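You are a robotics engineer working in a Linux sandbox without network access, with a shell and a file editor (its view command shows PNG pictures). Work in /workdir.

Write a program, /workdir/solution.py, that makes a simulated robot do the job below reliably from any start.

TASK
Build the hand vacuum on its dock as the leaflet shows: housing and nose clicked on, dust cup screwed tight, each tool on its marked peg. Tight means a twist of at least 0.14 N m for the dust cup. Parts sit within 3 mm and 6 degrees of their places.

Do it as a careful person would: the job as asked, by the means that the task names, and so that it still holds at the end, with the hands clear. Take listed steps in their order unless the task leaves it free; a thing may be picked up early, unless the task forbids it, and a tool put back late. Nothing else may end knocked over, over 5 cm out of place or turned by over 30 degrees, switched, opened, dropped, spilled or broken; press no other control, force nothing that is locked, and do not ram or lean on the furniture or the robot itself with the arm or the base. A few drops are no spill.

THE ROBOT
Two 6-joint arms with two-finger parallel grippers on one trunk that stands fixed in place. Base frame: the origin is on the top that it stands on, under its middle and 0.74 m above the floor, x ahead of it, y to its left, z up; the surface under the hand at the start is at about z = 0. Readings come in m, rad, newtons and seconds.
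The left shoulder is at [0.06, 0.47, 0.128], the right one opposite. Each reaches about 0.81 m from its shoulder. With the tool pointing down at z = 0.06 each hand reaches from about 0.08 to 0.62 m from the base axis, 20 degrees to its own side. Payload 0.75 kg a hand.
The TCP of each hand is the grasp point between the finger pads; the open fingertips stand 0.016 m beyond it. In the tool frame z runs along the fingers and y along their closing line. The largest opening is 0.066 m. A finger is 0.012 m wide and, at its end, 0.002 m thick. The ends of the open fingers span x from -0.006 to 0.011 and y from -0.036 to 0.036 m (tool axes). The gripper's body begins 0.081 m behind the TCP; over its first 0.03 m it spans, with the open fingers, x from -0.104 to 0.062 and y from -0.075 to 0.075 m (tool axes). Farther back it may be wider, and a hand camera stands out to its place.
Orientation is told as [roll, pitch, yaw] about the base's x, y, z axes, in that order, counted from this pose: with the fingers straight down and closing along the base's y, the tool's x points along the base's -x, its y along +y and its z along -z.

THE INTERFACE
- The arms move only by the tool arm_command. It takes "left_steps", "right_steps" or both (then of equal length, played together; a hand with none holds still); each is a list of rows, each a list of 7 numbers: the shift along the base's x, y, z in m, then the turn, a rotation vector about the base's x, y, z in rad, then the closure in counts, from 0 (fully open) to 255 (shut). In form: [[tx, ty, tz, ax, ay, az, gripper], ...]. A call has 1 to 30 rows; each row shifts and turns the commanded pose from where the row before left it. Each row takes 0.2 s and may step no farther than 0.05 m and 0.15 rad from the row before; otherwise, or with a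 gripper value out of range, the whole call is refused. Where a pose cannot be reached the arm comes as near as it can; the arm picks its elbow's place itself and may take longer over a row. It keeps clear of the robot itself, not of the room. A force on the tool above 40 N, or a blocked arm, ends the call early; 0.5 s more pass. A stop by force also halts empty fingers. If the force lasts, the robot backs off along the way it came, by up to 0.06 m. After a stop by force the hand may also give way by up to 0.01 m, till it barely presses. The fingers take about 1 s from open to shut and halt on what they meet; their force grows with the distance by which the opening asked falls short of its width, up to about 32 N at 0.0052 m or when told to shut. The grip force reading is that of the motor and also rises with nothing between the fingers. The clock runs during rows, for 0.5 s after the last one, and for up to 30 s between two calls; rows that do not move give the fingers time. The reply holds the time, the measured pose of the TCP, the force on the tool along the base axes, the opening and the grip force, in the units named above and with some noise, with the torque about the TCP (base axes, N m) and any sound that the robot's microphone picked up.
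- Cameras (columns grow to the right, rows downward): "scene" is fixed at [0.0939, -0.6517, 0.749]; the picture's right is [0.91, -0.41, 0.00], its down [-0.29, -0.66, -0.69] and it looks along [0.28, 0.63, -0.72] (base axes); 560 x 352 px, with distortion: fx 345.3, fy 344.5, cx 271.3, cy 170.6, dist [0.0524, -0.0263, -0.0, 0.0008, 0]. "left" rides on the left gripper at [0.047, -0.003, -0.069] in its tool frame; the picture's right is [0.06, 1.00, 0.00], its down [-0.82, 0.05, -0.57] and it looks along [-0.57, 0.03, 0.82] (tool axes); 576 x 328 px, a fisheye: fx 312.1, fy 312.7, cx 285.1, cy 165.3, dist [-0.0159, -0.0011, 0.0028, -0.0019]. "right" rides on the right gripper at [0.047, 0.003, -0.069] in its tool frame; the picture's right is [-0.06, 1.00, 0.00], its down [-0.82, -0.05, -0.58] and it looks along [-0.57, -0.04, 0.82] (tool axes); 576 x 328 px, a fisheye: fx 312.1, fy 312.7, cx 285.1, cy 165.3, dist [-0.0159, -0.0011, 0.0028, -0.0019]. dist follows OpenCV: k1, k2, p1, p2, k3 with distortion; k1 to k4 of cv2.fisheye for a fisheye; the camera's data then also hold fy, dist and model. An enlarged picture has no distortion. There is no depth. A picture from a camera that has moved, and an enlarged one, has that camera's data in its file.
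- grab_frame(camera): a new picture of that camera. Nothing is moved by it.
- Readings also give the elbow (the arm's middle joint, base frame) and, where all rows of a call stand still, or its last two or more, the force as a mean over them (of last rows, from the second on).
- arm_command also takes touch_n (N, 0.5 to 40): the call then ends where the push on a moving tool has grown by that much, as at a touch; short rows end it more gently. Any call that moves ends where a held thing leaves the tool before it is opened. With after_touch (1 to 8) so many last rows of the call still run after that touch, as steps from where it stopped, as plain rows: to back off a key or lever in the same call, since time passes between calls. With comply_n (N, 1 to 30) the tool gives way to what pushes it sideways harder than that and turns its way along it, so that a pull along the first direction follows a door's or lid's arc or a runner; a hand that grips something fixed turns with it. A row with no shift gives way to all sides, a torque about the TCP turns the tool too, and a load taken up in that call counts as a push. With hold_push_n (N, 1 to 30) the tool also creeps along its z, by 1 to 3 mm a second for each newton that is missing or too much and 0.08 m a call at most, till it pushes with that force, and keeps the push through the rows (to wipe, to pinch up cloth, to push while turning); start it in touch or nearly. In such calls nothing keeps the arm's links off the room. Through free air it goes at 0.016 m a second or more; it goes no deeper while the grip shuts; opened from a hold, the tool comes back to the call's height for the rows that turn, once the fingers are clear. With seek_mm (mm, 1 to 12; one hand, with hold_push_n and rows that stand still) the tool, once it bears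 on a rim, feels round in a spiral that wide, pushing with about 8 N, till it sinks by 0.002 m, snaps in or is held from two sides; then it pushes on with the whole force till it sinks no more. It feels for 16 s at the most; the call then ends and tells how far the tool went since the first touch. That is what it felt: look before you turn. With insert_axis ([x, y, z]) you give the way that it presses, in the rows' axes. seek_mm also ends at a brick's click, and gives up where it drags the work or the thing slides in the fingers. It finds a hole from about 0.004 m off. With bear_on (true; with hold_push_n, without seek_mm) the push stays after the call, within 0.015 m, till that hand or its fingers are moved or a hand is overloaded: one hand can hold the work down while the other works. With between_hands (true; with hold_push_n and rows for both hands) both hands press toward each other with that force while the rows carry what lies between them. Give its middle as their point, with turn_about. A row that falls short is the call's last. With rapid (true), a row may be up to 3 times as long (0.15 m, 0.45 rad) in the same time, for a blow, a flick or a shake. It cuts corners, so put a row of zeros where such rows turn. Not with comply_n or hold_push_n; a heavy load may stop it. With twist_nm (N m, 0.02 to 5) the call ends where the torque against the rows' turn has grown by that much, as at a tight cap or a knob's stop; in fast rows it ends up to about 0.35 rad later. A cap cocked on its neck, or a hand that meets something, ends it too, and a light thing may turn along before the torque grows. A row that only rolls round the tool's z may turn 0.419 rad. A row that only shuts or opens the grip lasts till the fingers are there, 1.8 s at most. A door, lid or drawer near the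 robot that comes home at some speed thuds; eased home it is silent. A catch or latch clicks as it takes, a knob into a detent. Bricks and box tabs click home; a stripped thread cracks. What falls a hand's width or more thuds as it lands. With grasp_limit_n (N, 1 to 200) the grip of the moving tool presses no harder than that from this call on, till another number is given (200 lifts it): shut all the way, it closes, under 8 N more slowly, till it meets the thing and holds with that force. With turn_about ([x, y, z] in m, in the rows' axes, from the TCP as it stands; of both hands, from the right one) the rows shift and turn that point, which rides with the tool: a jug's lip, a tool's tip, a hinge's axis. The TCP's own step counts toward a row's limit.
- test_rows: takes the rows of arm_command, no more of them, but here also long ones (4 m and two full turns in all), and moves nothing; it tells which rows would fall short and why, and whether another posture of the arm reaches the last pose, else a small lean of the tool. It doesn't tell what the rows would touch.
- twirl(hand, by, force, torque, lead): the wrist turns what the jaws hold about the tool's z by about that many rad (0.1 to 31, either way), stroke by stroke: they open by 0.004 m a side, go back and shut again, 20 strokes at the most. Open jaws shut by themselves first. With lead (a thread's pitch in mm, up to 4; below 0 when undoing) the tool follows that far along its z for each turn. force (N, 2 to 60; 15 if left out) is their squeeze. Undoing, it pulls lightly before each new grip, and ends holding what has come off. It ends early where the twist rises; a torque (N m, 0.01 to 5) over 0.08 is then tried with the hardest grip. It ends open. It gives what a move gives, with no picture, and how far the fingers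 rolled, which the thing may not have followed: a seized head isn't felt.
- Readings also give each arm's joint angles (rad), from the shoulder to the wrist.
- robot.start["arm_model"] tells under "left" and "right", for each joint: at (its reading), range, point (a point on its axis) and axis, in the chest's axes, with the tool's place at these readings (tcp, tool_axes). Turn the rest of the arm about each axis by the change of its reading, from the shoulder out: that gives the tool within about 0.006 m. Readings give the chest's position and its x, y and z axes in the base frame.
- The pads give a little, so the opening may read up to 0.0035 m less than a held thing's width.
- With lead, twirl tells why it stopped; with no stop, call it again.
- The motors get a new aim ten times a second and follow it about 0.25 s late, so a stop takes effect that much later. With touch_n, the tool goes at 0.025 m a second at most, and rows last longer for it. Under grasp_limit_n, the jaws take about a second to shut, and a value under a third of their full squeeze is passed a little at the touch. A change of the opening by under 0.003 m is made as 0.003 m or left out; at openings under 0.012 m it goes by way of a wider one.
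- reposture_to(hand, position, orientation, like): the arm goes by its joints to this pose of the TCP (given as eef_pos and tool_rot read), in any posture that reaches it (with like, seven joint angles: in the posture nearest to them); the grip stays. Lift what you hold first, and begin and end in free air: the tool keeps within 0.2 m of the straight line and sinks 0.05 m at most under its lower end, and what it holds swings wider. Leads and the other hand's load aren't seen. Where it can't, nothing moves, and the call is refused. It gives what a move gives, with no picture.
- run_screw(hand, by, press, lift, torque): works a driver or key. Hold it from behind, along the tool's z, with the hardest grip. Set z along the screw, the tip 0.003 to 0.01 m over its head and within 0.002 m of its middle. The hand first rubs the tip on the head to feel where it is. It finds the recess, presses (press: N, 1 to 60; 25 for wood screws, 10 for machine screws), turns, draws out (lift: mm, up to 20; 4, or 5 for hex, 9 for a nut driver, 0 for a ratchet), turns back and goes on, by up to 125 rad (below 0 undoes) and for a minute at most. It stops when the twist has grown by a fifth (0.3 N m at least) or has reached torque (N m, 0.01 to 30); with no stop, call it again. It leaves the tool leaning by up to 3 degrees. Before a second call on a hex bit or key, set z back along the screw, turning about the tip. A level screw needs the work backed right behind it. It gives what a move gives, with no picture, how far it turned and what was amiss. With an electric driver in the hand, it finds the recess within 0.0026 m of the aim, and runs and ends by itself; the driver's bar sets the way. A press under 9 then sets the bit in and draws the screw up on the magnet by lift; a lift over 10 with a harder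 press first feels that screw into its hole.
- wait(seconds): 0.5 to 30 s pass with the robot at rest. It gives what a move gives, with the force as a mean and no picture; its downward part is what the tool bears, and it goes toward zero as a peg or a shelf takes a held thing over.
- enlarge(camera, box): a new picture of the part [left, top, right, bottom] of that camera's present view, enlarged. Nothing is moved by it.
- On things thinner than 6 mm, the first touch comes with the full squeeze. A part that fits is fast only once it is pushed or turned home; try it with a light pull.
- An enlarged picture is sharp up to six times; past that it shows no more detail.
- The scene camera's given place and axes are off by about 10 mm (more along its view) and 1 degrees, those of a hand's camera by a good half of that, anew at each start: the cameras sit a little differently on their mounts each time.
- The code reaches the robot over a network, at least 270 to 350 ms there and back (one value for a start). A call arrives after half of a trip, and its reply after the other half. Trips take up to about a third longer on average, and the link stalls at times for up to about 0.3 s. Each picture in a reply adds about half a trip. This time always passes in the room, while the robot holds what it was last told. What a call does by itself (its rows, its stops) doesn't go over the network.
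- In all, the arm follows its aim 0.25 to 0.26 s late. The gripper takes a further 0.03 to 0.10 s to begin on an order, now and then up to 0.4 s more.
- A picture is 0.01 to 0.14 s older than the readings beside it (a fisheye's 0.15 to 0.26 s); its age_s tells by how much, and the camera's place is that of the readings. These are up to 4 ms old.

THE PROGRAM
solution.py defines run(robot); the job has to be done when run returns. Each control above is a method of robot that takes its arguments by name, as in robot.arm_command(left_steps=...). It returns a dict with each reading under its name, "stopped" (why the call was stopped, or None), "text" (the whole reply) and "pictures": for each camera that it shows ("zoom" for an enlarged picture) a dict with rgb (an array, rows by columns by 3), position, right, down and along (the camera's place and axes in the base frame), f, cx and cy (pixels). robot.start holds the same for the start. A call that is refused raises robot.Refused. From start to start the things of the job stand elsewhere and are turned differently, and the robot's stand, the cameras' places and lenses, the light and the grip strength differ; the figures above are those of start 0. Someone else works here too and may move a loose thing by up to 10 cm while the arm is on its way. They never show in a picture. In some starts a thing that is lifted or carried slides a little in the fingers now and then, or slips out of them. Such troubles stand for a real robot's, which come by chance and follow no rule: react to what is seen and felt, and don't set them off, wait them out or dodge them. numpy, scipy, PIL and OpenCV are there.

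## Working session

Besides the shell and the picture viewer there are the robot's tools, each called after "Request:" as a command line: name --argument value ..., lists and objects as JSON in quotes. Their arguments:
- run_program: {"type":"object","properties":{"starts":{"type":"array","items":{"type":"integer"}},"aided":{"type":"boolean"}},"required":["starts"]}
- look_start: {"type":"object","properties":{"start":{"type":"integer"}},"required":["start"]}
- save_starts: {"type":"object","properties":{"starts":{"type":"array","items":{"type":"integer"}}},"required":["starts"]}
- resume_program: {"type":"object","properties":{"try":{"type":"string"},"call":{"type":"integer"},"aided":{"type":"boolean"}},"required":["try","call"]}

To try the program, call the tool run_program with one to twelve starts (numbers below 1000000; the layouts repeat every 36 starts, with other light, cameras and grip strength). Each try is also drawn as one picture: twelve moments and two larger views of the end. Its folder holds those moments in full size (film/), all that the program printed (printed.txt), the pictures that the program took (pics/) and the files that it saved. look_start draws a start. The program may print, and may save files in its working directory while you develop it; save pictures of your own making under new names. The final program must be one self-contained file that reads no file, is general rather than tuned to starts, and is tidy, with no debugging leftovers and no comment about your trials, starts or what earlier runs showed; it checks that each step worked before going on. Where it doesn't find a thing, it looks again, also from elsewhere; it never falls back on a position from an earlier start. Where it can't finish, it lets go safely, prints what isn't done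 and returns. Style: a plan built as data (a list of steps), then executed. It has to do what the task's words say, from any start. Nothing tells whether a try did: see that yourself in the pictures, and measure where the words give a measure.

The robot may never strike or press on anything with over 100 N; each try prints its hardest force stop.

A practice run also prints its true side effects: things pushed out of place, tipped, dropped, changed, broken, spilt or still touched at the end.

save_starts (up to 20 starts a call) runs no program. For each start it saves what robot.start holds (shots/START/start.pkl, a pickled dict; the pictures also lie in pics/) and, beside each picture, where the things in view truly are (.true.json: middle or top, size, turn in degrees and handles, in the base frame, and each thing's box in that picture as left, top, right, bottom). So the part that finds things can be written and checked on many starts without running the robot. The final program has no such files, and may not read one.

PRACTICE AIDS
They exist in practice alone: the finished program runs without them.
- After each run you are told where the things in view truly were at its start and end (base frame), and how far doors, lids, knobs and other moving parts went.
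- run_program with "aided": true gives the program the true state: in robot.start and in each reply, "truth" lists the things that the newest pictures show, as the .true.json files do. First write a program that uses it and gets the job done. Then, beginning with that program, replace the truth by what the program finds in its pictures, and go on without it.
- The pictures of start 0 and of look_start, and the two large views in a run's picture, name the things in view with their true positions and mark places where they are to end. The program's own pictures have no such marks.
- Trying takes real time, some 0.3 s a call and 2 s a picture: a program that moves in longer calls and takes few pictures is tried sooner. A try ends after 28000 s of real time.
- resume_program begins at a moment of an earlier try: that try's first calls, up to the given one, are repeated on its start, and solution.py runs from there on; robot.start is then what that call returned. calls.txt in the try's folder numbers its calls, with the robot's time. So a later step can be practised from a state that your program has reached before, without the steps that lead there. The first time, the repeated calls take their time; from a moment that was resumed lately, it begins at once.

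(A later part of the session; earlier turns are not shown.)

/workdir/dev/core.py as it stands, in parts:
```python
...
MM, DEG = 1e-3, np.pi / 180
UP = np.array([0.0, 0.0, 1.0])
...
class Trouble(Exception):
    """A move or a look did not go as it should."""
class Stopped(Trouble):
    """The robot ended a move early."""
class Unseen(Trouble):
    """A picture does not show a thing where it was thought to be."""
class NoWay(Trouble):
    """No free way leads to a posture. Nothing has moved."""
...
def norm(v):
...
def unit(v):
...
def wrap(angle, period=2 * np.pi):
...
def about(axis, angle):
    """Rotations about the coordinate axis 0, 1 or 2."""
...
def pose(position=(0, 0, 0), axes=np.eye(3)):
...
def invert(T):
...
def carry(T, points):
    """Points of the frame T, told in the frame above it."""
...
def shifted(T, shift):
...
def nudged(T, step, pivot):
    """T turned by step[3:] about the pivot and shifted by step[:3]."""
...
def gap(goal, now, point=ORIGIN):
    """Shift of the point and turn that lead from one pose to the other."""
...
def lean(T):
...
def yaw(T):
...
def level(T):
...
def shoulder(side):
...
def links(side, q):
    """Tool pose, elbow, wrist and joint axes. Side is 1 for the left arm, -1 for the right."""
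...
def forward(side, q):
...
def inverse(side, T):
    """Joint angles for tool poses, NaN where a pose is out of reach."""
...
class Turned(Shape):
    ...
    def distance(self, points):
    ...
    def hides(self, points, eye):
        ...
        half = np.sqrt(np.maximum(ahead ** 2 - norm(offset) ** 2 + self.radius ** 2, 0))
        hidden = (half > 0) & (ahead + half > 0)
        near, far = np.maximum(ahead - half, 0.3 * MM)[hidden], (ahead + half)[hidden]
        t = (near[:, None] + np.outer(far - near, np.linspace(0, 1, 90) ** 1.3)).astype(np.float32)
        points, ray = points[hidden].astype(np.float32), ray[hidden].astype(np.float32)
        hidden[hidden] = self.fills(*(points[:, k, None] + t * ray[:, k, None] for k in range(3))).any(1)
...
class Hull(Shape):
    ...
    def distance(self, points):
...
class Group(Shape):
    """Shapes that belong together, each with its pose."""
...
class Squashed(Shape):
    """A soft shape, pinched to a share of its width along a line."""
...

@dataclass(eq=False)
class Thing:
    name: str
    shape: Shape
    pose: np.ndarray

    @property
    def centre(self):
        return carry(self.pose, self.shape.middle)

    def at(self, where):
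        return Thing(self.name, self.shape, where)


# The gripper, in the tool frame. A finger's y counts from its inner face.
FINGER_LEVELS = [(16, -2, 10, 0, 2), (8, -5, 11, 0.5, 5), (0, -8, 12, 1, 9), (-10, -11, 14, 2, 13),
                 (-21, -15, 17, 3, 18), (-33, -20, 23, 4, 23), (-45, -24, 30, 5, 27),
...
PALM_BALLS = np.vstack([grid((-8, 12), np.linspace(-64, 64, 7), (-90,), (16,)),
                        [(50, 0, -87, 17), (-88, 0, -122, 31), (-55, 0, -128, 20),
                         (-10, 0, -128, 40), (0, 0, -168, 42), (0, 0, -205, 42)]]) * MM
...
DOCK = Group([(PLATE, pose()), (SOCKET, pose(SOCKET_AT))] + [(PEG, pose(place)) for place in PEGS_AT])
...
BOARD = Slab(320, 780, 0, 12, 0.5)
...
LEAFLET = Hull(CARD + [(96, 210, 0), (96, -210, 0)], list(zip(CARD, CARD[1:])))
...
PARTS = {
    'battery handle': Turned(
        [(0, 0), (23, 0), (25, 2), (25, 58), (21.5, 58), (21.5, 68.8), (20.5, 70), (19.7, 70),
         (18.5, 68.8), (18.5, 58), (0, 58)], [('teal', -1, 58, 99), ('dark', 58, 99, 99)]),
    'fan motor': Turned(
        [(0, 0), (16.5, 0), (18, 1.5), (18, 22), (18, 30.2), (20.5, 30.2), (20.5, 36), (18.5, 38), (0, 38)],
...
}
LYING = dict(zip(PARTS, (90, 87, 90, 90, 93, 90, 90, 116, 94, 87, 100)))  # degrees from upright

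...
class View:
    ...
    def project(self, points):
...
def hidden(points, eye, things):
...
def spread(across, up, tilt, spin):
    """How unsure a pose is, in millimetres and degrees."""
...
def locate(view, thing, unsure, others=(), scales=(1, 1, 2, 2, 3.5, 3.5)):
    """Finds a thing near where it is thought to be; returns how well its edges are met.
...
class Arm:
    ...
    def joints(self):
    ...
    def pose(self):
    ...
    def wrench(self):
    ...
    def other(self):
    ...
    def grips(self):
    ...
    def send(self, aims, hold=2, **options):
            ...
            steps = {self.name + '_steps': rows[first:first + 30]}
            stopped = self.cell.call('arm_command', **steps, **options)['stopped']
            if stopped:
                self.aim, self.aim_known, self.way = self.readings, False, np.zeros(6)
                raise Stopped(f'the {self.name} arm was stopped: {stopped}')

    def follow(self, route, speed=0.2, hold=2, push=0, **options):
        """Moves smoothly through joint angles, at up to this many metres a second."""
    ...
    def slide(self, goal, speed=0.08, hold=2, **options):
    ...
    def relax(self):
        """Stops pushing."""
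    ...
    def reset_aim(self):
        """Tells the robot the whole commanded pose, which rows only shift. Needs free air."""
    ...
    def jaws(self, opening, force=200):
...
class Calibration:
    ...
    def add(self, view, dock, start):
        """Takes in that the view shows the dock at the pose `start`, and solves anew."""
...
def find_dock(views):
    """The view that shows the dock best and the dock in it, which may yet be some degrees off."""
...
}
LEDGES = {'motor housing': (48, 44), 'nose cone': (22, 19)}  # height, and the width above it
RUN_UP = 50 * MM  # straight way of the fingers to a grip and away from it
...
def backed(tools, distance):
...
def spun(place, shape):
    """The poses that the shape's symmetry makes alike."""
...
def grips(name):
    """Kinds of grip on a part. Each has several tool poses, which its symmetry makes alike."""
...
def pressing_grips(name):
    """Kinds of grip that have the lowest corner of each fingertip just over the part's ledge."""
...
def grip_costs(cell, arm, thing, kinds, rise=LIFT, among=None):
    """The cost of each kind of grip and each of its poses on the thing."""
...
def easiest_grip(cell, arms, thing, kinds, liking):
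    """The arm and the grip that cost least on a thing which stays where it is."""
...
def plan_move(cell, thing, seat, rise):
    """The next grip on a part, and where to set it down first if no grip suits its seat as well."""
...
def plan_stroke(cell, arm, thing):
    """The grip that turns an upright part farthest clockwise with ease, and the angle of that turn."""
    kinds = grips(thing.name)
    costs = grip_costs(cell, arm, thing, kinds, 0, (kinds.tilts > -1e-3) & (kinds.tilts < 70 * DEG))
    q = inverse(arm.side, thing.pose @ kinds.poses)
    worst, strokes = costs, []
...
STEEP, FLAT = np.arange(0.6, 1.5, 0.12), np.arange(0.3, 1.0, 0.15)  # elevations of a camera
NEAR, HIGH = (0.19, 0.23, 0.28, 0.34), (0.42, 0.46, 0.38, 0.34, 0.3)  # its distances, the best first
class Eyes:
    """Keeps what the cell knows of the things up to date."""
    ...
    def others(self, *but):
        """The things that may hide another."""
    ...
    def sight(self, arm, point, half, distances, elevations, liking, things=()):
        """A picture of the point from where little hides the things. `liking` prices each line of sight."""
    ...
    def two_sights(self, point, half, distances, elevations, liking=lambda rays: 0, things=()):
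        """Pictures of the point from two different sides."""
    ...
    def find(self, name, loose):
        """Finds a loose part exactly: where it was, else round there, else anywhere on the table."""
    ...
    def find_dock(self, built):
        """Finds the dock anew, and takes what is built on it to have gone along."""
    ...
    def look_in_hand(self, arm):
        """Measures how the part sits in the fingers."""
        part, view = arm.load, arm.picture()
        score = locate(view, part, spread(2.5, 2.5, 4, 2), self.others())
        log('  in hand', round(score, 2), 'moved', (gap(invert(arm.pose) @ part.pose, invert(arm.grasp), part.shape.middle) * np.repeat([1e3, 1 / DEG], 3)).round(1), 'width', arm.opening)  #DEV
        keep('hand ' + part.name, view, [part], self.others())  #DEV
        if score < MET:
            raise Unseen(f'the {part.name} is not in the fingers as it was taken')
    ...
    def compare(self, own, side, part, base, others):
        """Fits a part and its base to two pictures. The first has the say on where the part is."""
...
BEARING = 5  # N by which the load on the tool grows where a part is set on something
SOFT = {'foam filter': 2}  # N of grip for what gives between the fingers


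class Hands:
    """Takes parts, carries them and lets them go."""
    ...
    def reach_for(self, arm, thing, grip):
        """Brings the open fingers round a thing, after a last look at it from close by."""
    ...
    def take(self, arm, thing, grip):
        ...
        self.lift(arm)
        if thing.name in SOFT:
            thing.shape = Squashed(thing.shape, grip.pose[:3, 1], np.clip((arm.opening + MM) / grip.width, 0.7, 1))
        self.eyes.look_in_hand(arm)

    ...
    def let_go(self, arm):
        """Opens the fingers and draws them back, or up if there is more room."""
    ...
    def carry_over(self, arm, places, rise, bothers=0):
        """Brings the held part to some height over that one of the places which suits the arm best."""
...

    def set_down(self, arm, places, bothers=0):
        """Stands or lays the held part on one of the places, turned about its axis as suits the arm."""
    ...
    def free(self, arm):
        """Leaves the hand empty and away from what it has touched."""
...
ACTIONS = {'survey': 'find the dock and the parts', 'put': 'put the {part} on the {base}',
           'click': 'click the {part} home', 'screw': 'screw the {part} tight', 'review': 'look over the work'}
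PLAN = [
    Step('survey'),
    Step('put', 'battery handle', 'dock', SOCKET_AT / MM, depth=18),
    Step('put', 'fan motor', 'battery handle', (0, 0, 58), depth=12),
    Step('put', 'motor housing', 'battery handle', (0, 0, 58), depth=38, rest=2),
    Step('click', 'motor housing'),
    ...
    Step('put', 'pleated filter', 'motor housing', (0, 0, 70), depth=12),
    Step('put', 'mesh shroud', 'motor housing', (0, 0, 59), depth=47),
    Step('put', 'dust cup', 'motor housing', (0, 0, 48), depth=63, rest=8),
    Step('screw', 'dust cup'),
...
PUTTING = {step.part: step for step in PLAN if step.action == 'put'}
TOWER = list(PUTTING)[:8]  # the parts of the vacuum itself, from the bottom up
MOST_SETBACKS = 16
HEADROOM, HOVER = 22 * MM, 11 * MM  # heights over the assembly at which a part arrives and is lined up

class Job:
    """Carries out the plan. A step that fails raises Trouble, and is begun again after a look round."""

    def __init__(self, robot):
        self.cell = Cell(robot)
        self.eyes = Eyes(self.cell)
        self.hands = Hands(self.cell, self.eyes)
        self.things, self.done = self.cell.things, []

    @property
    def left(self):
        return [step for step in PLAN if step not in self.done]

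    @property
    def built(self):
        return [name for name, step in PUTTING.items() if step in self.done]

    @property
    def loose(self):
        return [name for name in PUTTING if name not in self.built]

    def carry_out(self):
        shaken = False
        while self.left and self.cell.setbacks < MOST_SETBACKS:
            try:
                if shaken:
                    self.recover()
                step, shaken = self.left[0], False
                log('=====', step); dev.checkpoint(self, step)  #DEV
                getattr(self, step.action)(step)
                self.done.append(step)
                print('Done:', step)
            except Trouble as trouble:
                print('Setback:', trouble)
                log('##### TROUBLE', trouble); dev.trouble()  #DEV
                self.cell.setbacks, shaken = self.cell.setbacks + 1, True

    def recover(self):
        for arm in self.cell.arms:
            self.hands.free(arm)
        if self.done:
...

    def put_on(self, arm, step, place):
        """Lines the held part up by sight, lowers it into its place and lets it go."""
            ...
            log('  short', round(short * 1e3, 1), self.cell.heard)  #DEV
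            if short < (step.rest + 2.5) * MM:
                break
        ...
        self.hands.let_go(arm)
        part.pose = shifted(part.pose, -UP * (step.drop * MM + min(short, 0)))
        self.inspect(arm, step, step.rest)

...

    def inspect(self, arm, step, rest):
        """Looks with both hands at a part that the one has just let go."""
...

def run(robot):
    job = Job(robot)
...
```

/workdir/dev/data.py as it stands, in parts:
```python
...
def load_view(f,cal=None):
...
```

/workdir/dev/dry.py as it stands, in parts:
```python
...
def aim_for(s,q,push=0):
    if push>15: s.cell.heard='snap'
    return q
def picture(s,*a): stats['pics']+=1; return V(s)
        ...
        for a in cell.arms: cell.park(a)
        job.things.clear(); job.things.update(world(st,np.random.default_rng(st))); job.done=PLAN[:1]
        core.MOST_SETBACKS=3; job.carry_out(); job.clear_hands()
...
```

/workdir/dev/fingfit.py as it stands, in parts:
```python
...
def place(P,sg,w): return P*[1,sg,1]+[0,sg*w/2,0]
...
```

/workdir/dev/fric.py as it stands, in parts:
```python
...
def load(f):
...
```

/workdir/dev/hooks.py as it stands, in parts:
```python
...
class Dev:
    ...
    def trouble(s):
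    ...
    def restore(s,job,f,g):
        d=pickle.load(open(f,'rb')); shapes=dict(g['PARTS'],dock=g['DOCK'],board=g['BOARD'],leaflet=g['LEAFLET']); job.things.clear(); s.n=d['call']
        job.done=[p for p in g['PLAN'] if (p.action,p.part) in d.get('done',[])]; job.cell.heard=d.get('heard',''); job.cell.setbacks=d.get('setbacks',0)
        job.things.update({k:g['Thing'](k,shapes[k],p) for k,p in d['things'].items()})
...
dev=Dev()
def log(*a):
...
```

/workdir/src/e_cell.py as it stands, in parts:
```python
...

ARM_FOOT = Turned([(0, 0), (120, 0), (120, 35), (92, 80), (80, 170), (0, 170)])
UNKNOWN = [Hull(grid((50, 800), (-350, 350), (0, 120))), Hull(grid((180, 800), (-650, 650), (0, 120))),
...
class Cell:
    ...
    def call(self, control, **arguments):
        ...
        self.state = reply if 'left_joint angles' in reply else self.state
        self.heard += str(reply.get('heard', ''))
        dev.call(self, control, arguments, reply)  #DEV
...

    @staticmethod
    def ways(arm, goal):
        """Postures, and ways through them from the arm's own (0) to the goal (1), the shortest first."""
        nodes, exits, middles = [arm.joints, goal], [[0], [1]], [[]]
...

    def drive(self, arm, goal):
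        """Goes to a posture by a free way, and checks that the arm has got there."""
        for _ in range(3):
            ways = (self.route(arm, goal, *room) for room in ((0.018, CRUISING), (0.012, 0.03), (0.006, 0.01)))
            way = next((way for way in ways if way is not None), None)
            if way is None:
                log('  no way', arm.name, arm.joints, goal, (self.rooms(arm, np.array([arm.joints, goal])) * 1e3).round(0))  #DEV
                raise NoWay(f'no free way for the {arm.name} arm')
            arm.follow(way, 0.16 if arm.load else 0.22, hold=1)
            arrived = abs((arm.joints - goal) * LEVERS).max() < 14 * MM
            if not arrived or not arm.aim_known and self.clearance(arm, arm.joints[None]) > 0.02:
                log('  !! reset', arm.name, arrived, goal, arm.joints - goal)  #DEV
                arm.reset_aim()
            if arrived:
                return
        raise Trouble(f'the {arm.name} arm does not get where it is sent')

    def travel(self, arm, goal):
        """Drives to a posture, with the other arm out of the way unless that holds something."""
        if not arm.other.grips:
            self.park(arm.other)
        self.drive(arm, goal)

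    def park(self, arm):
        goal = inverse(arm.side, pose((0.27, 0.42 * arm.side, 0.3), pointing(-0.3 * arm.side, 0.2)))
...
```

```bash
cd /workdir/dev && cat > /tmp/t1.py <<'EOF'
import sys; sys.path.insert(0,'/workdir/dev')
from data import *
v=load_view('/workdir/runs/016_start10/v111_take_mesh_shroud.pkl'); W=v.d['world']
shapes=dict(PARTS,dock=DOCK,board=BOARD,leaflet=LEAFLET)
T={k:Thing(k,shapes[k],p) for k,p in W.items()}
t=T['mesh shroud']; pts=carry(t.pose,t.shape.corners)
for o in [*v.blockers,*T.values(),*[Thing('foot', ARM_FOOT, pose((x, y, 0))) for x, y in ((0.06, 0.47), (0.06, -0.47), (-0.05, 0))]]: print(o.name,hidden(pts,v.eye,[o]).mean(),o.pose[:3,3])
print(v.eye, v.project(pts).mean(0))
d=pickle.load(open('/workdir/runs/016_start13/cp_put_dust_cup.pkl','rb')); print(d['things']['dust cup'], d['arms'][1]['offsets'])
EOF
python3 /tmp/t1.py; grep -n "^ 24[2-9]" ../runs/016_start13/log.txt | cut -c1-150; ls ../runs/016_start13 | grep "take_dust"
```

```text
left 0.0 [ 0.1964 -0.1643  0.0698]
right 0.0 [ 0.2693 -0.4208  0.3056]
board 0.0 [ 0.332 -0.032  0.   ]
dock 0.0 [0.4023 0.0275 0.0122]
leaflet 0.0 [ 0.604 -0.034  0.   ]
dust cup 0.0 [ 0.1889 -0.3687  0.033 ]
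dusting brush 0.0 [ 0.4815 -0.3469  0.0088]
wide nozzle 0.0 [ 0.3185 -0.3095  0.0106]
slot nozzle 0.0 [ 0.324  -0.191   0.0108]
nose cone 0.0 [ 0.3465 -0.3928  0.0116]
battery handle 0.0 [0.4033 0.0925 0.0282]
fan motor 0.0 [0.4033 0.0925 0.0862]
motor housing 0.0 [0.4033 0.0925 0.0862]
foam filter 0.0 [0.4033 0.0925 0.1342]
pleated filter 0.0 [0.4033 0.0925 0.1562]
mesh shroud 0.8125 [ 0.232  -0.1928  0.0127]
foot 0.0 [0.06 0.47 0.  ]
foot 0.0 [ 0.06 -0.47  0.  ]
foot 1.0 [-0.05  0.    0.  ]
[ 0.1328 -0.1024  0.0632] [279.2784 246.2342]
[[ 0.0249 -0.4554 -0.8899  0.2742]
 [ 0.0696 -0.8872  0.456  -0.3958]
 [-0.9973 -0.0733  0.0096  0.0366]
 [ 0.      0.      0.      1.    ]] [-0.01    0.0037  0.0021 -0.0009  0.0197 -0.0339]
332: 242   500   94       follow right 10 [  2. -12.   9.  -1.   9.   0.]
333: 244   501   95 reach dust cup right score 0.54 share 0.58 [-0.4  0.2 -0.   0.   0.   0.1]
334: 244   501   95     kept v084_take_dust_cup
335: 246   505   95   !! arm_command None {'right hand out of reach, approached as far as the arm can': "row 2 (row 2: the arm would meet the robot's 
336: 246   505   95      settle [  8.3  -3.4 -13.4   0.5  -0.2   0.1]
337: 247   507   95      settle [  8.8  -4.1 -15.1   0.6  -0.1   0.2]
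338: 248   509   95      settle [  9.4  -4.9 -15.4   0.6   0.1  -0.1]
339: 248   509   95 ##### TROUBLE something holds the right arm back
340: 248   509   95    at [('carry_out', 1995), ('put', 2109), ('take', 1834), ('reach_for', 1824), ('settle', 931)]
v084_take_dust_cup.jpg
v084_take_dust_cup.pkl
v091_take_dust_cup.jpg
v091_take_dust_cup.pkl
v099_take_dust_cup.jpg
v099_take_dust_cup.pkl
v110_take_dust_cup.jpg
v110_take_dust_cup.pkl
v116_take_dust_cup.jpg
v116_take_dust_cup.pkl
```

```bash
cd /workdir/dev && cat > /tmp/t1.py <<'EOF'
import sys; sys.path.insert(0,'/workdir/dev')
from data import *
for n in ('v084','v091'):
    v=load_view(glob.glob('/workdir/runs/016_start13/%s*.pkl'%n)[0]); q=v.d['readings']; T=forward(-1,q); print(q,T[:3,3],T[:3,2],T[:3,0])
    for adv in (0,0.035,0.05):
        G=backed(T,-adv); q=inverse(-1,G); tool,elbow,wrist,_=links(-1,q)
        c=carry(G,PALM_BALLS[:,:3]); d=ARM_FOOT.distance(c-(0.06,-0.47,0))-PALM_BALLS[:,3]; print(adv,q,'wrist',wrist,'foot',d.min().round(3),d.argmin(),c[d.argmin()])
        part=np.linspace(0.2,1,5)[:,None]; limbs=np.vstack([a+part*(b-a) for a,b in ((wrist,elbow),(elbow,shoulder(-1)))]); dd=norm(c[:-3,None]-limbs)-PALM_BALLS[:-3,3:]-0.04; print('   self',dd.min().round(3),np.unravel_index(dd.argmin(),dd.shape))
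EOF
python3 /tmp/t1.py
```

```text
[ 1.281 -0.361  2.562 -0.508  1.225 -1.166] [ 0.1907 -0.352   0.0803] [ 0.3784 -0.3326 -0.8638] [ 0.802  -0.3483  0.4854]
0 [ 1.281 -0.361  2.562 -0.508  1.225 -1.166] wrist [ 0.115  -0.2855  0.2531] foot 0.015 6 [ 0.1206 -0.3754  0.1628]
   self 0.062 (np.int64(6), np.int64(9))
0.035 [ 1.1947 -0.291   2.6362 -0.5718  1.0676 -1.1468] wrist [ 0.1283 -0.2971  0.2228] foot 0.01 6 [ 0.1339 -0.387   0.1326]
   self 0.055 (np.int64(6), np.int64(9))
0.05 [ 1.1559 -0.2515  2.6634 -0.6088  0.9972 -1.1294] wrist [ 0.1339 -0.3021  0.2099] foot 0.008 6 [ 0.1396 -0.392   0.1196]
   self 0.056 (np.int64(6), np.int64(9))
[ 1.162 -0.361  2.583 -0.559  1.178 -1.264] [ 0.2114 -0.367   0.077 ] [ 0.3819 -0.351  -0.855 ] [ 0.8079 -0.3226  0.4933]
0 [ 1.162 -0.361  2.583 -0.559  1.178 -1.264] wrist [ 0.135  -0.2968  0.248 ] foot 0.018 6 [ 0.1419 -0.3891  0.1603]
   self 0.064 (np.int64(6), np.int64(9))
0.035 [ 1.0685 -0.282   2.6507 -0.6336  1.0174 -1.2367] wrist [ 0.1484 -0.3091  0.2181] foot 0.016 6 [ 0.1552 -0.4014  0.1304]
   self 0.061 (np.int64(6), np.int64(9))
0.05 [ 1.0269 -0.2385  2.6747 -0.6771  0.9467 -1.2139] wrist [ 0.1541 -0.3143  0.2053] foot 0.016 6 [ 0.1609 -0.4066  0.1175]
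   self 0.064 (np.int64(6), np.int64(9))
```

View /workdir/runs/016_start13/film.png

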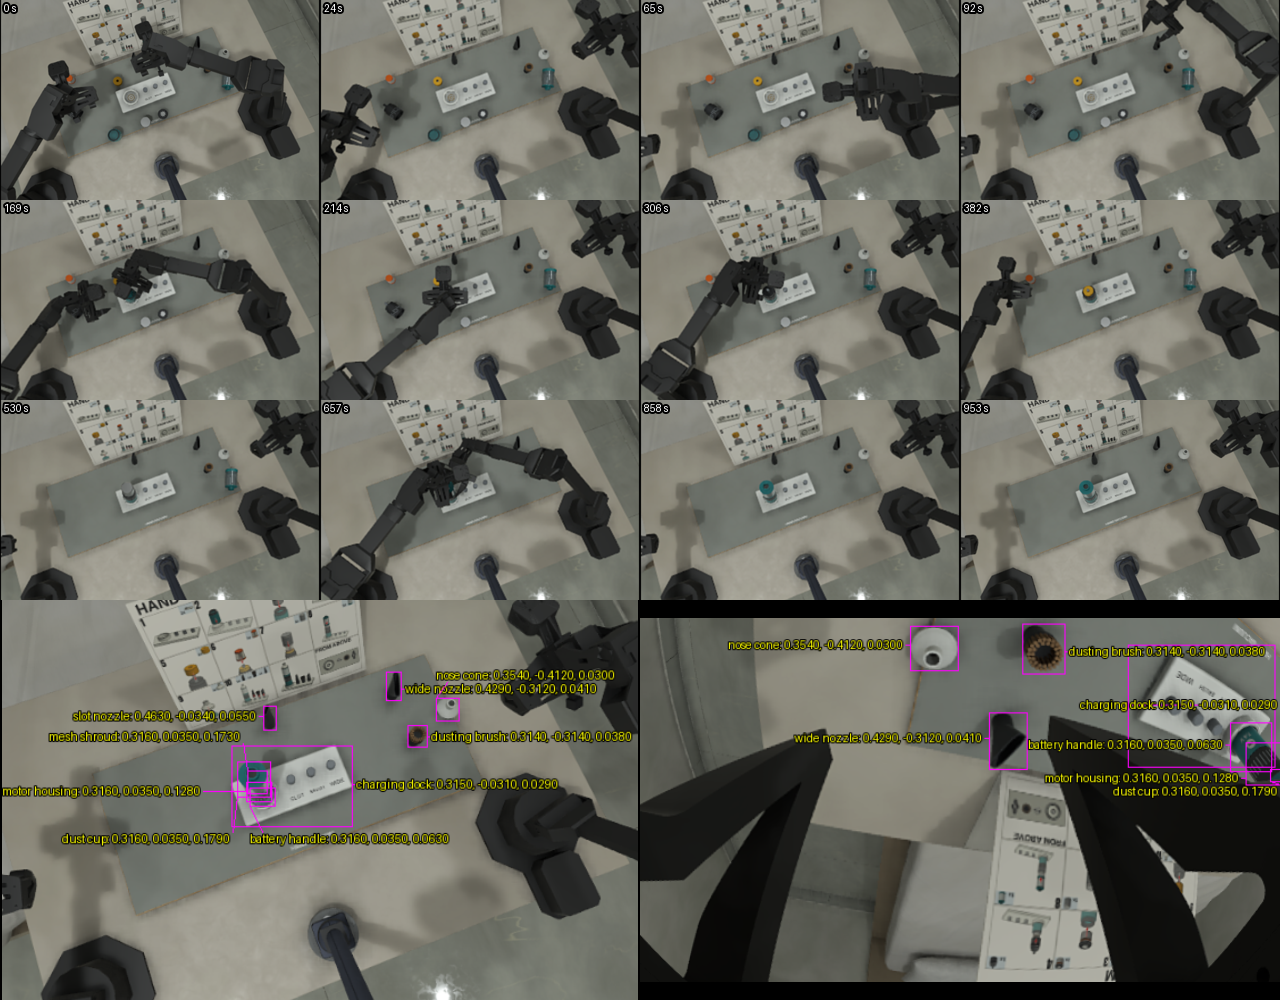

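```bash
cd /workdir/tmp && python3 - <<'EOF'
from ed import *
# occlusion stops at the eye
sub('b',"""        hidden = (half > 0) & (ahead + half > 0)
        near, far = np.maximum(ahead - half, 0.3 * MM)[hidden], (ahead + half)[hidden]
        t = (near[:, None] + np.outer(far - near, np.linspace(0, 1, 90) ** 1.3)).astype(np.float32)
""","""        near, far = np.maximum(ahead - half, 0.3 * MM), np.minimum(ahead + half, norm(eye - points))
        hidden = near < far
        t = (near[hidden, None] + np.outer((far - near)[hidden], np.linspace(0, 1, 90) ** 1.3)).astype(np.float32)
""")
sub('b',"LYING = dict(","SOFT = {'foam filter': 2}  # N of grip for what gives between the fingers\nLYING = dict(")
sub('j',"SOFT = {'foam filter': 2}  # N of grip for what gives between the fingers\n","TIGHT = 0.26  # N m of twist as the wrists read it, which is up to 0.08 too much\n")
sub('j',"""        if thing.name in SOFT:
            thing.shape = Squashed(thing.shape, grip.pose[:3, 1], np.clip((arm.opening + MM) / grip.width, 0.7, 1))
""","")
sub('i',"""        part, view = arm.load, arm.picture()
""","""        part, view = arm.load, arm.picture()
        if part.name in SOFT:
            share = np.clip((arm.opening + MM) / arm.grip.width, 0.7, 1)
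            part.shape = Squashed(PARTS[part.name], arm.grasp[:3, 1], share)
""")
# stops
sub('d',"""            stopped = self.cell.call('arm_command', **steps, **options)['stopped']
            if stopped:
                self.aim, self.aim_known, self.way = self.readings, False, np.zeros(6)
                raise Stopped(f'the {self.name} arm was stopped: {stopped}')
""","""            reply = self.cell.call('arm_command', **steps, **options)
            self.aim_known &= 'out of reach' not in reply['text']
            if reply['stopped']:
                for arm in self.cell.arms:
                    arm.way, arm.aim_known = np.zeros(6), False
                    arm.aim = arm.aim_for(arm.joints)
                raise Stopped(f"the {self.name} arm was stopped: {reply['stopped']}")
""")
sub('e',"(120, 35), (92, 80), (80, 170), (0, 170)])","(120, 35), (102, 80), (92, 170), (0, 170)])")
between('e',"    def drive(self","    def travel(self",'''    def drive(self, arm, goal):
        """Goes to a posture by a free way, and checks that the arm has got there."""
        for _ in range(3):
            self.steady(arm)
            ways = (self.route(arm, goal, *room) for room in ((0.018, CRUISING), (0.012, 0.03), (0.006, 0.01)))
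            way = next((way for way in ways if way is not None), None)
            if way is None:
                log('  no way', arm.name, arm.joints, goal, (self.rooms(arm, np.array([arm.joints, goal])) * 1e3).round(0))  #DEV
                raise NoWay(f'no free way for the {arm.name} arm')
            arm.follow(way, 0.16 if arm.load else 0.22, hold=1)
            miss = gap(forward(arm.side, goal), arm.pose)
            if norm(miss[:3]) < 14 * MM and norm(miss[3:]) < 3 * DEG and abs(arm.joints - goal).max() < 0.3:
                return self.steady(arm)
            log('  !! missed', arm.name, goal, arm.joints - goal, miss)  #DEV
            arm.reset_aim()
        raise Trouble(f'the {arm.name} arm does not get where it is sent')

    def steady(self, arm):
        """Sets an aim right that a stop has shifted, if the arm has room for that."""
        if not arm.aim_known and self.clearance(arm, arm.joints[None]) > 12 * MM:
            log('  !! reset', arm.name)  #DEV
            arm.reset_aim()

''')
sub('h',"LEDGES = {'motor housing': (48, 44), 'nose cone': (22, 19)}  # height, and the width above it",
        "LEDGES = {'motor housing': (48, 44), 'dust cup': (75, 24), 'nose cone': (22, 19)}  # height, and the width above it")
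sub('h',"""    costs = grip_costs(cell, arm, thing, kinds, 0, (kinds.tilts > -1e-3) & (kinds.tilts < 70 * DEG))
""","""    low = kinds.poses[:, 0, 2, 3] < 0.65 * thing.shape.height
    costs = grip_costs(cell, arm, thing, kinds, 0, low & (kinds.tilts > -1e-3) & (kinds.tilts < 70 * DEG))
""")
sub('j',"""    @staticmethod
    def shut(arm, thing, force=None):
        arm.jaws(0, force or SOFT.get(thing.name, 200))""","""    @staticmethod
    def shut(arm, thing):
        arm.jaws(0, SOFT.get(thing.name, 200))""")
sub('j',"    def set_down(self",'''    def tighten(self, arm, thing, angle):
        """Turns a thing in strokes of this angle, in steps that shorten as the twist grows. Tells if it got tight."""
        turns = about(2, -np.arange(0, angle + DEG, 5 * DEG))
        arc, twist = inverse(arm.side, level(thing.pose) @ pose(axes=turns) @ arm.grip.pose), 0
        for _ in range(int(20 / angle)):
            self.shut(arm, thing)
            rest = arc[1:]
            while len(rest) and twist < TIGHT:
                piece, rest = np.split(rest, [3 if twist < 0.12 else 1])
                arm.follow(piece, 0.16, hold=0, push=4)
                twist = (arm.wrench[5] - arm.other.wrench[5]) / 2
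                log('    turn', len(rest), round(twist, 2), 'off', (gap(arm.pose @ invert(arm.grip.pose), thing.pose) * np.repeat([1e3, 1 / DEG], 3)).round(1), arm.wrench.round(2), arm.other.wrench.round(2), self.cell.heard)  #DEV
            arm.relax()
            if twist >= TIGHT:
                return True
            arm.jaws(arm.grip.opening)
            arm.follow(arc[::-1], 0.2)
        return False

    def set_down(self''')

between('k',"@dataclass(eq=False)\nclass Step","ACTIONS",'''@dataclass(eq=False)
class Step:
    """A method of the job, and what it works on. Lengths are in millimetres."""
    action: str
    part: str = ''
    base: str = ''
    place: tuple = (0, 0, 0)  # of the part's foot, in the frame of the base
    depth: float = 0  # how far over its place the part first meets the assembly
    rest: float = 0  # how far over its place it may come to rest before it is clicked or screwed home
    drop: float = 0  # how far over its place the fingers must let it go

    def __str__(self):
        return ACTIONS[self.action].format(**vars(self))


''')
sub('k',"(0, 0, 59), depth=47)","(0, 0, 59.5), depth=47)")
sub('k',"depth=63, rest=8)","depth=63, rest=11)")
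between('k',"class Job:","    def put_on(self",'''class Job:
    """Carries out the plan. A step that fails raises Trouble, and is begun again after a look round."""

    def __init__(self, robot):
        self.cell = Cell(robot)
        self.eyes = Eyes(self.cell)
        self.hands = Hands(self.cell, self.eyes)
        self.things, self.done = self.cell.things, set()

    @property
    def left(self):
        return [step for step in PLAN if step not in self.done]

    @property
    def built(self):
        return [name for name, step in PUTTING.items() if step in self.done]

    @property
    def loose(self):
        return [name for name in PUTTING if name not in self.built]

    def is_fast(self, name):
        return any(step.part == name and step.action != 'put' for step in self.done)

    def carry_out(self):
        shaken = False
        while self.left and self.cell.setbacks < MOST_SETBACKS:
            try:
                if shaken:
                    self.recover()
                step, shaken = self.left[0], False
                log('=====', step); dev.checkpoint(self, step)  #DEV
                getattr(self, step.action)(step)
                self.done.add(step)
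                print('Done:', step)
            except Trouble as trouble:
                print('Setback:', trouble)
                log('##### TROUBLE', trouble); dev.trouble()  #DEV
                self.cell.setbacks, shaken = self.cell.setbacks + 1, True
            if self.cell.heard.rfind('pop') > self.cell.heard.rfind('snap'):
                print('A click has come undone.')
                self.done, self.cell.heard = {step for step in self.done if step.action != 'click'}, ''

    def recover(self):
        for arm in self.cell.arms:
            self.hands.free(arm)
        if self.done:
            self.check_assembly()

    def clear_hands(self):
        for move, arm in itertools.product((self.hands.free, self.cell.park), self.cell.arms):
            with suppress(Trouble):
                move(arm)

    # ------------------------------------------------------------ the assembly as it is seen

    def seat(self, step):
        base = level(self.things['dock'].pose) if step.base == 'dock' else self.seat(PUTTING[step.base])
        return base @ pose(np.array(step.place) * MM)

    def measure(self, step, own, side):
        """How far two pictures show the part from its seat. The assembly is taken to be where it is seen."""
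        part, dock, seat = self.things[step.part], self.things['dock'], self.seat(step)
        names = TOWER[:TOWER.index(step.part)] if step.base != 'dock' else []
        members = [(PARTS[name], invert(seat) @ self.seat(PUTTING[name])) for name in names]
        base = Thing(step.base, Group(members or [(DOCK, invert(seat) @ dock.pose)]), seat)
        self.eyes.compare(own, side, part, base, self.eyes.others(step.part, *names or ['dock']))
        entry = 0.5 * step.depth * MM * UP
        move = np.r_[gap(base.pose, seat, entry)[:3], 0, 0, 0 if names else wrap(yaw(base.pose) - yaw(seat))]
        for name in {'dock', *self.built} & set(self.things) - {step.part}:
            self.things[name].pose = nudged(self.things[name].pose, move, seat[:3, 3])
        error = gap(part.pose, self.seat(step))[:3]
        log('   error', (error * 1e3).round(1), 'lean', round(lean(part.pose) / DEG, 1), 'yaw', round(wrap(yaw(part.pose) - yaw(self.seat(step)), np.pi) / DEG, 1))  #DEV
        return error

    def watch(self, arm, step, point, half):
        """Brings the other hand's camera to look at the joint from the side."""
        along, things = unit(arm.pose[:3, 1] * (1, 1, 0)), [self.things[step.part], self.things[step.base]]
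        return self.eyes.sight(arm.other, point, half, NEAR, FLAT, things=things,
                               liking=lambda rays: 2 * abs(rays[:, 2] + 0.45) + 0.5 * abs(abs(rays @ along) - 0.7))

    def sits(self, step, own, side, unsure=2):
        """Whether two pictures show the part in its place, where it may be so many mm higher or lower than thought."""
        part, rest = self.things[step.part], 0 if self.is_fast(step.part) else step.rest
        locate(own, part, spread(1.5, unsure, 1.5, 1.5), self.eyes.others())
        error, seat = self.measure(step, own, side), self.seat(step)
        twist = 0 if part.shape.round else abs(wrap(yaw(part.pose) - yaw(seat), np.pi))
        if norm(error[:2]) > 4 * MM or not -4 < error[2] / MM < rest + 4 or max(lean(part.pose), twist) > 4.5 * DEG:
            return False
        part.pose = shifted(seat, UP * np.clip(error[2], 0, rest * MM))
        return True

    def stands(self, step):
        """Whether a part is in its place, after two looks if need be. Raises Unseen if it is not even near."""
        seen = None
        for distances, height in ((NEAR[1:], 0), (NEAR[2:], step.depth / 3)):
            part = Thing(step.part, PARTS[step.part], shifted(self.seat(step), UP * height * MM))
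            self.things[step.part] = part
            views = self.eyes.two_sights(carry(part.pose, part.shape.middle / 2), 0.075, distances, FLAT[1:], things=[part])
            with suppress(Unseen):
                if self.sits(step, *views, unsure=2 + 0.7 * height):
                    return True
                seen = part
        del self.things[step.part]
        if not seen:
            raise Unseen(f'the {step.part} is not on the {step.base}')
        self.things[step.part] = seen
        return False

    def check_assembly(self):
        """Finds the dock again, and looks from the top down which parts are in their places."""
        self.eyes.find_dock(self.built)
        covered = False
        for name, step in reversed(PUTTING.items()):
            part, seat = self.things.get(name), self.seat(step)
            if part and norm((part.centre - seat[:3, 3])[:2]) > 25 * MM:
                continue
            if covered and name in TOWER:
                self.things.setdefault(name, Thing(name, PARTS[name], seat))
                self.done.add(step)
                continue
            self.done.discard(step)
            with suppress(Unseen):
                if self.stands(step) or self.is_fast(name):
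                    self.done.add(step)
                covered = name in TOWER
            if step not in self.done: log('##### NOT IN PLACE', name, covered)  #DEV

    # ------------------------------------------------------------ the actions

    def survey(self, step):
        sure = self.eyes.survey()
        for name in PARTS:
            if name not in sure:
                with suppress(Trouble):
                    self.eyes.find(name, self.loose)

    def review(self, step):
        self.check_assembly()
        if self.left != [step]:
            raise Trouble('the work has come apart')

    def put(self, step):
        seat = shifted(self.seat(step), UP * step.drop * MM)
        rise = (step.depth - step.drop) * MM + HEADROOM
        for _ in range(4):
            part = self.eyes.find(step.part, self.loose)
            move = plan_move(self.cell, part, seat, rise)
            log('plan', round(move.cost, 2), move.arm.name, 'tilt', round(np.arccos(-move.grip.pose[2, 2]) / DEG), 'direct' if move.place is None else move.place[:3, 3])  #DEV
            self.done, self.cell.heard = {other for other in self.done if other.part != step.part}, ''
            self.hands.take(move.arm, part, move.grip)
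            if move.place is None:
                return self.put_on(move.arm, step, self.hands.carry_over(move.arm, spun(seat, part.shape), rise))
            self.hands.set_down(move.arm, [move.place])
        raise Trouble(f'no grip on the {step.part} suits its place')

''')
sub('k',"if short < (step.rest + 2.5) * MM:","if short < (step.rest + 6) * MM:")
sub('k',"""        part.pose = shifted(part.pose, -UP * (step.drop * MM + min(short, 0)))
        self.inspect(arm, step, step.rest)""","""        part.pose = shifted(part.pose, -UP * (short + step.drop * MM - np.clip(short, 0, step.rest * MM)))
        self.inspect(arm, step, 2 + step.rest / 4)""")
between('k',"    def inspect(self","def run(robot)",'''    def inspect(self, arm, step, unsure):
        """Looks with both hands at a part that the one has just let go."""
        part = self.things[step.part]
        point = carry(part.pose, part.shape.middle / 2)
        if not self.sits(step, arm.picture(part.centre, 0.07), arm.other.picture(point, 0.075), unsure):
            raise Trouble(f'the {step.part} does not sit in its place')

    def click(self, step):
        """Presses with the fingertips on the assembly's topmost ledge, ever harder, till it snaps."""
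        if 'snap' in self.cell.heard:
            return
        top = copy(self.things[[name for name in self.built if name in LEDGES][-1]])
        kinds = pressing_grips(top.name)
        arm, grip = easiest_grip(self.cell, self.cell.arms, top, kinds, 0.3 * kinds.tilts)
        self.hands.reach_for(arm, top, grip)
        self.hands.shut(arm, top)
        goal = arm.pose
        for push in (8, 13, 18, 22, 26, 30, 33):
            arm.slide(shifted(goal, UP * (arm.pose[2, 3] - goal[2, 3])), hold=2, push=push)
            log('    press', push, 'off', (gap(arm.pose, goal) * np.repeat([1e3, 1 / DEG], 3)).round(1), arm.wrench.round(2), self.cell.heard)  #DEV
            if 'snap' in self.cell.heard or arm.pose[2, 3] < goal[2, 3] - 10 * MM:
                break
        arm.relax()
        self.hands.let_go(arm)
        if 'snap' not in self.cell.heard:
            raise Trouble(f'the {step.part} does not click')
        self.things[step.part].pose = self.seat(PUTTING[step.part])

    def screw(self, step):
        """Turns the part clockwise, stroke by stroke, while the other hand holds its base."""
        putting = PUTTING[step.part]
        part, base = copy(self.things[step.part]), copy(self.things[putting.base])
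        arm, kinds = self.cell.nearer_arm(part.centre), grips(base.name)
        flat = np.where((kinds.tilts > 55 * DEG) & (kinds.tilts < 95 * DEG), 1 - np.sin(kinds.tilts), np.inf)
        holder, hold = easiest_grip(self.cell, [arm.other], base, kinds, flat)
        self.hands.reach_for(holder, base, hold)
        self.hands.shut(holder, base)
        grip, angle = plan_stroke(self.cell, arm, part)
        self.hands.reach_for(arm, part, grip)
        tight = self.hands.tighten(arm, part, angle)
        self.hands.let_go(arm)
        self.hands.let_go(holder)
        if not tight:
            raise Trouble(f'the {step.part} does not get tight')
        self.things[step.part].pose = self.seat(putting)
        self.inspect(arm, putting, 2)
        if gap(self.things[step.part].pose, self.seat(putting))[2] > 3 * MM:
            raise Trouble(f'the {step.part} has jammed short of its place')
        self.things[step.part].pose = self.seat(putting)


''')
sub('e',"self.heard += str(reply.get('heard', ''))","self.heard += str(reply.get('heard') or '')")
EOF
cd /workdir && cat > dev/exp_a.py <<'EOF'

dev.most = 5
exec(open('/workdir/dev/quiet.py').read())
EOF
cat > dev/quiet.py <<'EOF'
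import builtins
_said=[]
def print(*a): _said.append(' '.join(map(str,a)))
_run=run
def run(robot):
    try: _run(robot)
    except SystemError: pass
    left=[s[10:] for s in _said if s.startswith('Not done')]
    builtins.print('LEFT',len(left),left[:1],[s[9:70] if s.startswith('Set') else s for s in _said if not s.startswith(('Done','Not done'))])
EOF
sed -i "s/job.done=\[p for p in g\['PLAN'\] if (p.action,p.part) in d.get('done',\[\])\]/job.done={p for p in g['PLAN'] if (p.action,p.part) in d.get('done',[])}/" dev/hooks.py
sed -i "s/job.done=PLAN\[:1\]/job.done=set(PLAN[:1])/; s/    if push>15: s.cell.heard='snap'/    if push>15: s.cell.heard='snap'\n    if push==4: s.cell.turns=getattr(s.cell,'turns',0)+1\n    s.cell.state[s.name+'_moment']=[0,0,0.6*(push==4 and s.cell.turns>140)]/" dev/dry.py
python3 dev/build.py dev/exp_a.py && timeout 550 python3 dev/dry.py 4 1 13 18 10 21 2>&1 | tail -20
```

```text
2261 lines
Traceback (most recent call last):
  File "/workdir/dev/dry.py", line 2, in <module>
    from data import *
  File "/workdir/dev/data.py", line 1, in <module>
    from core import *
  File "/workdir/dev/core.py", line 1971, in <module>
    ACTIONS[self.action].format(**vars(self))
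    ^^^^^^^
NameError: name 'ACTIONS' is not defined
```

```bash
cd /workdir/tmp && python3 - <<'EOF'
from ed import *
sub('k',"""ACTIONS[self.action].format(**vars(self))


ACTIONS[self.action].format(**vars(self))
""","""ACTIONS[self.action].format(**vars(self))
""")
EOF
cd /workdir; sed -n 1,24p src/k_job.py; python3 dev/build.py dev/exp_a.py && timeout 550 python3 dev/dry.py 4 1 13 18 10 21 2>&1 | tail -20
```

```text
# ---------------------------------------------------------------- the job

@dataclass(eq=False)
class Step:
    """A method of the job, and what it works on. Lengths are in millimetres."""
    action: str
    part: str = ''
    base: str = ''
    place: tuple = (0, 0, 0)  # of the part's foot, in the frame of the base
    depth: float = 0  # how far over its place the part first meets the assembly
    rest: float = 0  # how far over its place it may come to rest before it is clicked or screwed home
    drop: float = 0  # how far over its place the fingers must let it go

    def __str__(self):
        return ACTIONS[self.action].format(**vars(self))


ACTIONS = {'survey': 'find the dock and the parts', 'put': 'put the {part} on the {base}',
           'click': 'click the {part} home', 'screw': 'screw the {part} tight', 'review': 'look over the work'}
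PLAN = [
    Step('survey'),
    Step('put', 'battery handle', 'dock', SOCKET_AT / MM, depth=18),
2258 lines
4  batt:l30(0.0) fan :l30(0.2) moto:l60(0.2)[r15 0.1] foam:r30(0.7) plea:l45(0.1) mesh:r30(0.0) dust:r60(0.2)[l90 0.1][r30 by 120 0.8] nose:r30(0.0)[r25 0.1] slot:r45(0.1) dust:r30(0.0) wide:r30(0.1) | left 0 cpu 13 s, robot 678 s, 104 pics
1  batt:l30(0.0) fan :l30(0.0) moto:l45(0.0)[l15 0.1] foam:l15(0.6) plea:l30(0.0) mesh:r30(0.3) dust:r45(0.1)[r75 0.1][l15 by 120 0.8] nose:r30(0.0)[l15 0.1] slot:r45(0.1) dust:r30(0.0) wide:r30(0.0) | left 0 cpu 12 s, robot 688 s, 104 pics
13  batt:l30(0.0) fan :l30(0.0) moto:l60(0.2)[l15 0.1] foam:l15(0.6) plea:l30(0.0) mesh:l30(0.0) dust:r75(1.2)[r75 0.1][l15 by 120 0.8] nose:r30(0.0)[l15 0.1] slot:r45(0.1) dust:r30(0.0) wide:r30(0.0) | left 0 cpu 14 s, robot 687 s, 104 pics
18  batt:l30(0.2) fan :l30(0.0) moto:l60(0.3)[l15 0.1] foam:l15(0.6) plea:l30(0.0) mesh:l30(0.0) dust:r60(0.7)[l75 0.1][r30 by 120 0.8] nose:r30(0.0)[l25 0.1] slot:r45(0.1) dust:r30(0.0) wide:r30(0.0) | left 0 cpu 13 s, robot 681 s, 104 pics
10  batt:l30(0.0) fan :l30(0.1) moto:l45(0.0)[l15 0.1] foam:r45(1.0) plea:l30(0.0) mesh:l45(0.0) dust:r60(0.3)[r75 0.1][l0 by 90 1.3] nose:r45(0.5)[l15 0.1] slot:r45(0.1) dust:r30(0.0) wide:r30(0.0) | left 0 cpu 11 s, robot 694 s, 104 pics
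21  batt:r30(0.0) fan :l45(0.2) moto:l45(0.0)[l15 0.1] foam:l0(0.7) plea:l30(0.0) mesh:r30(0.0) dust:r45(1.0)[r75 0.1][l15 by 120 0.8] nose:r30(0.0)[l15 0.1] slot:r45(0.2) dust:r30(0.0) wide:r30(0.0) | left 0 cpu 14 s, robot 700 s, 104 pics
```

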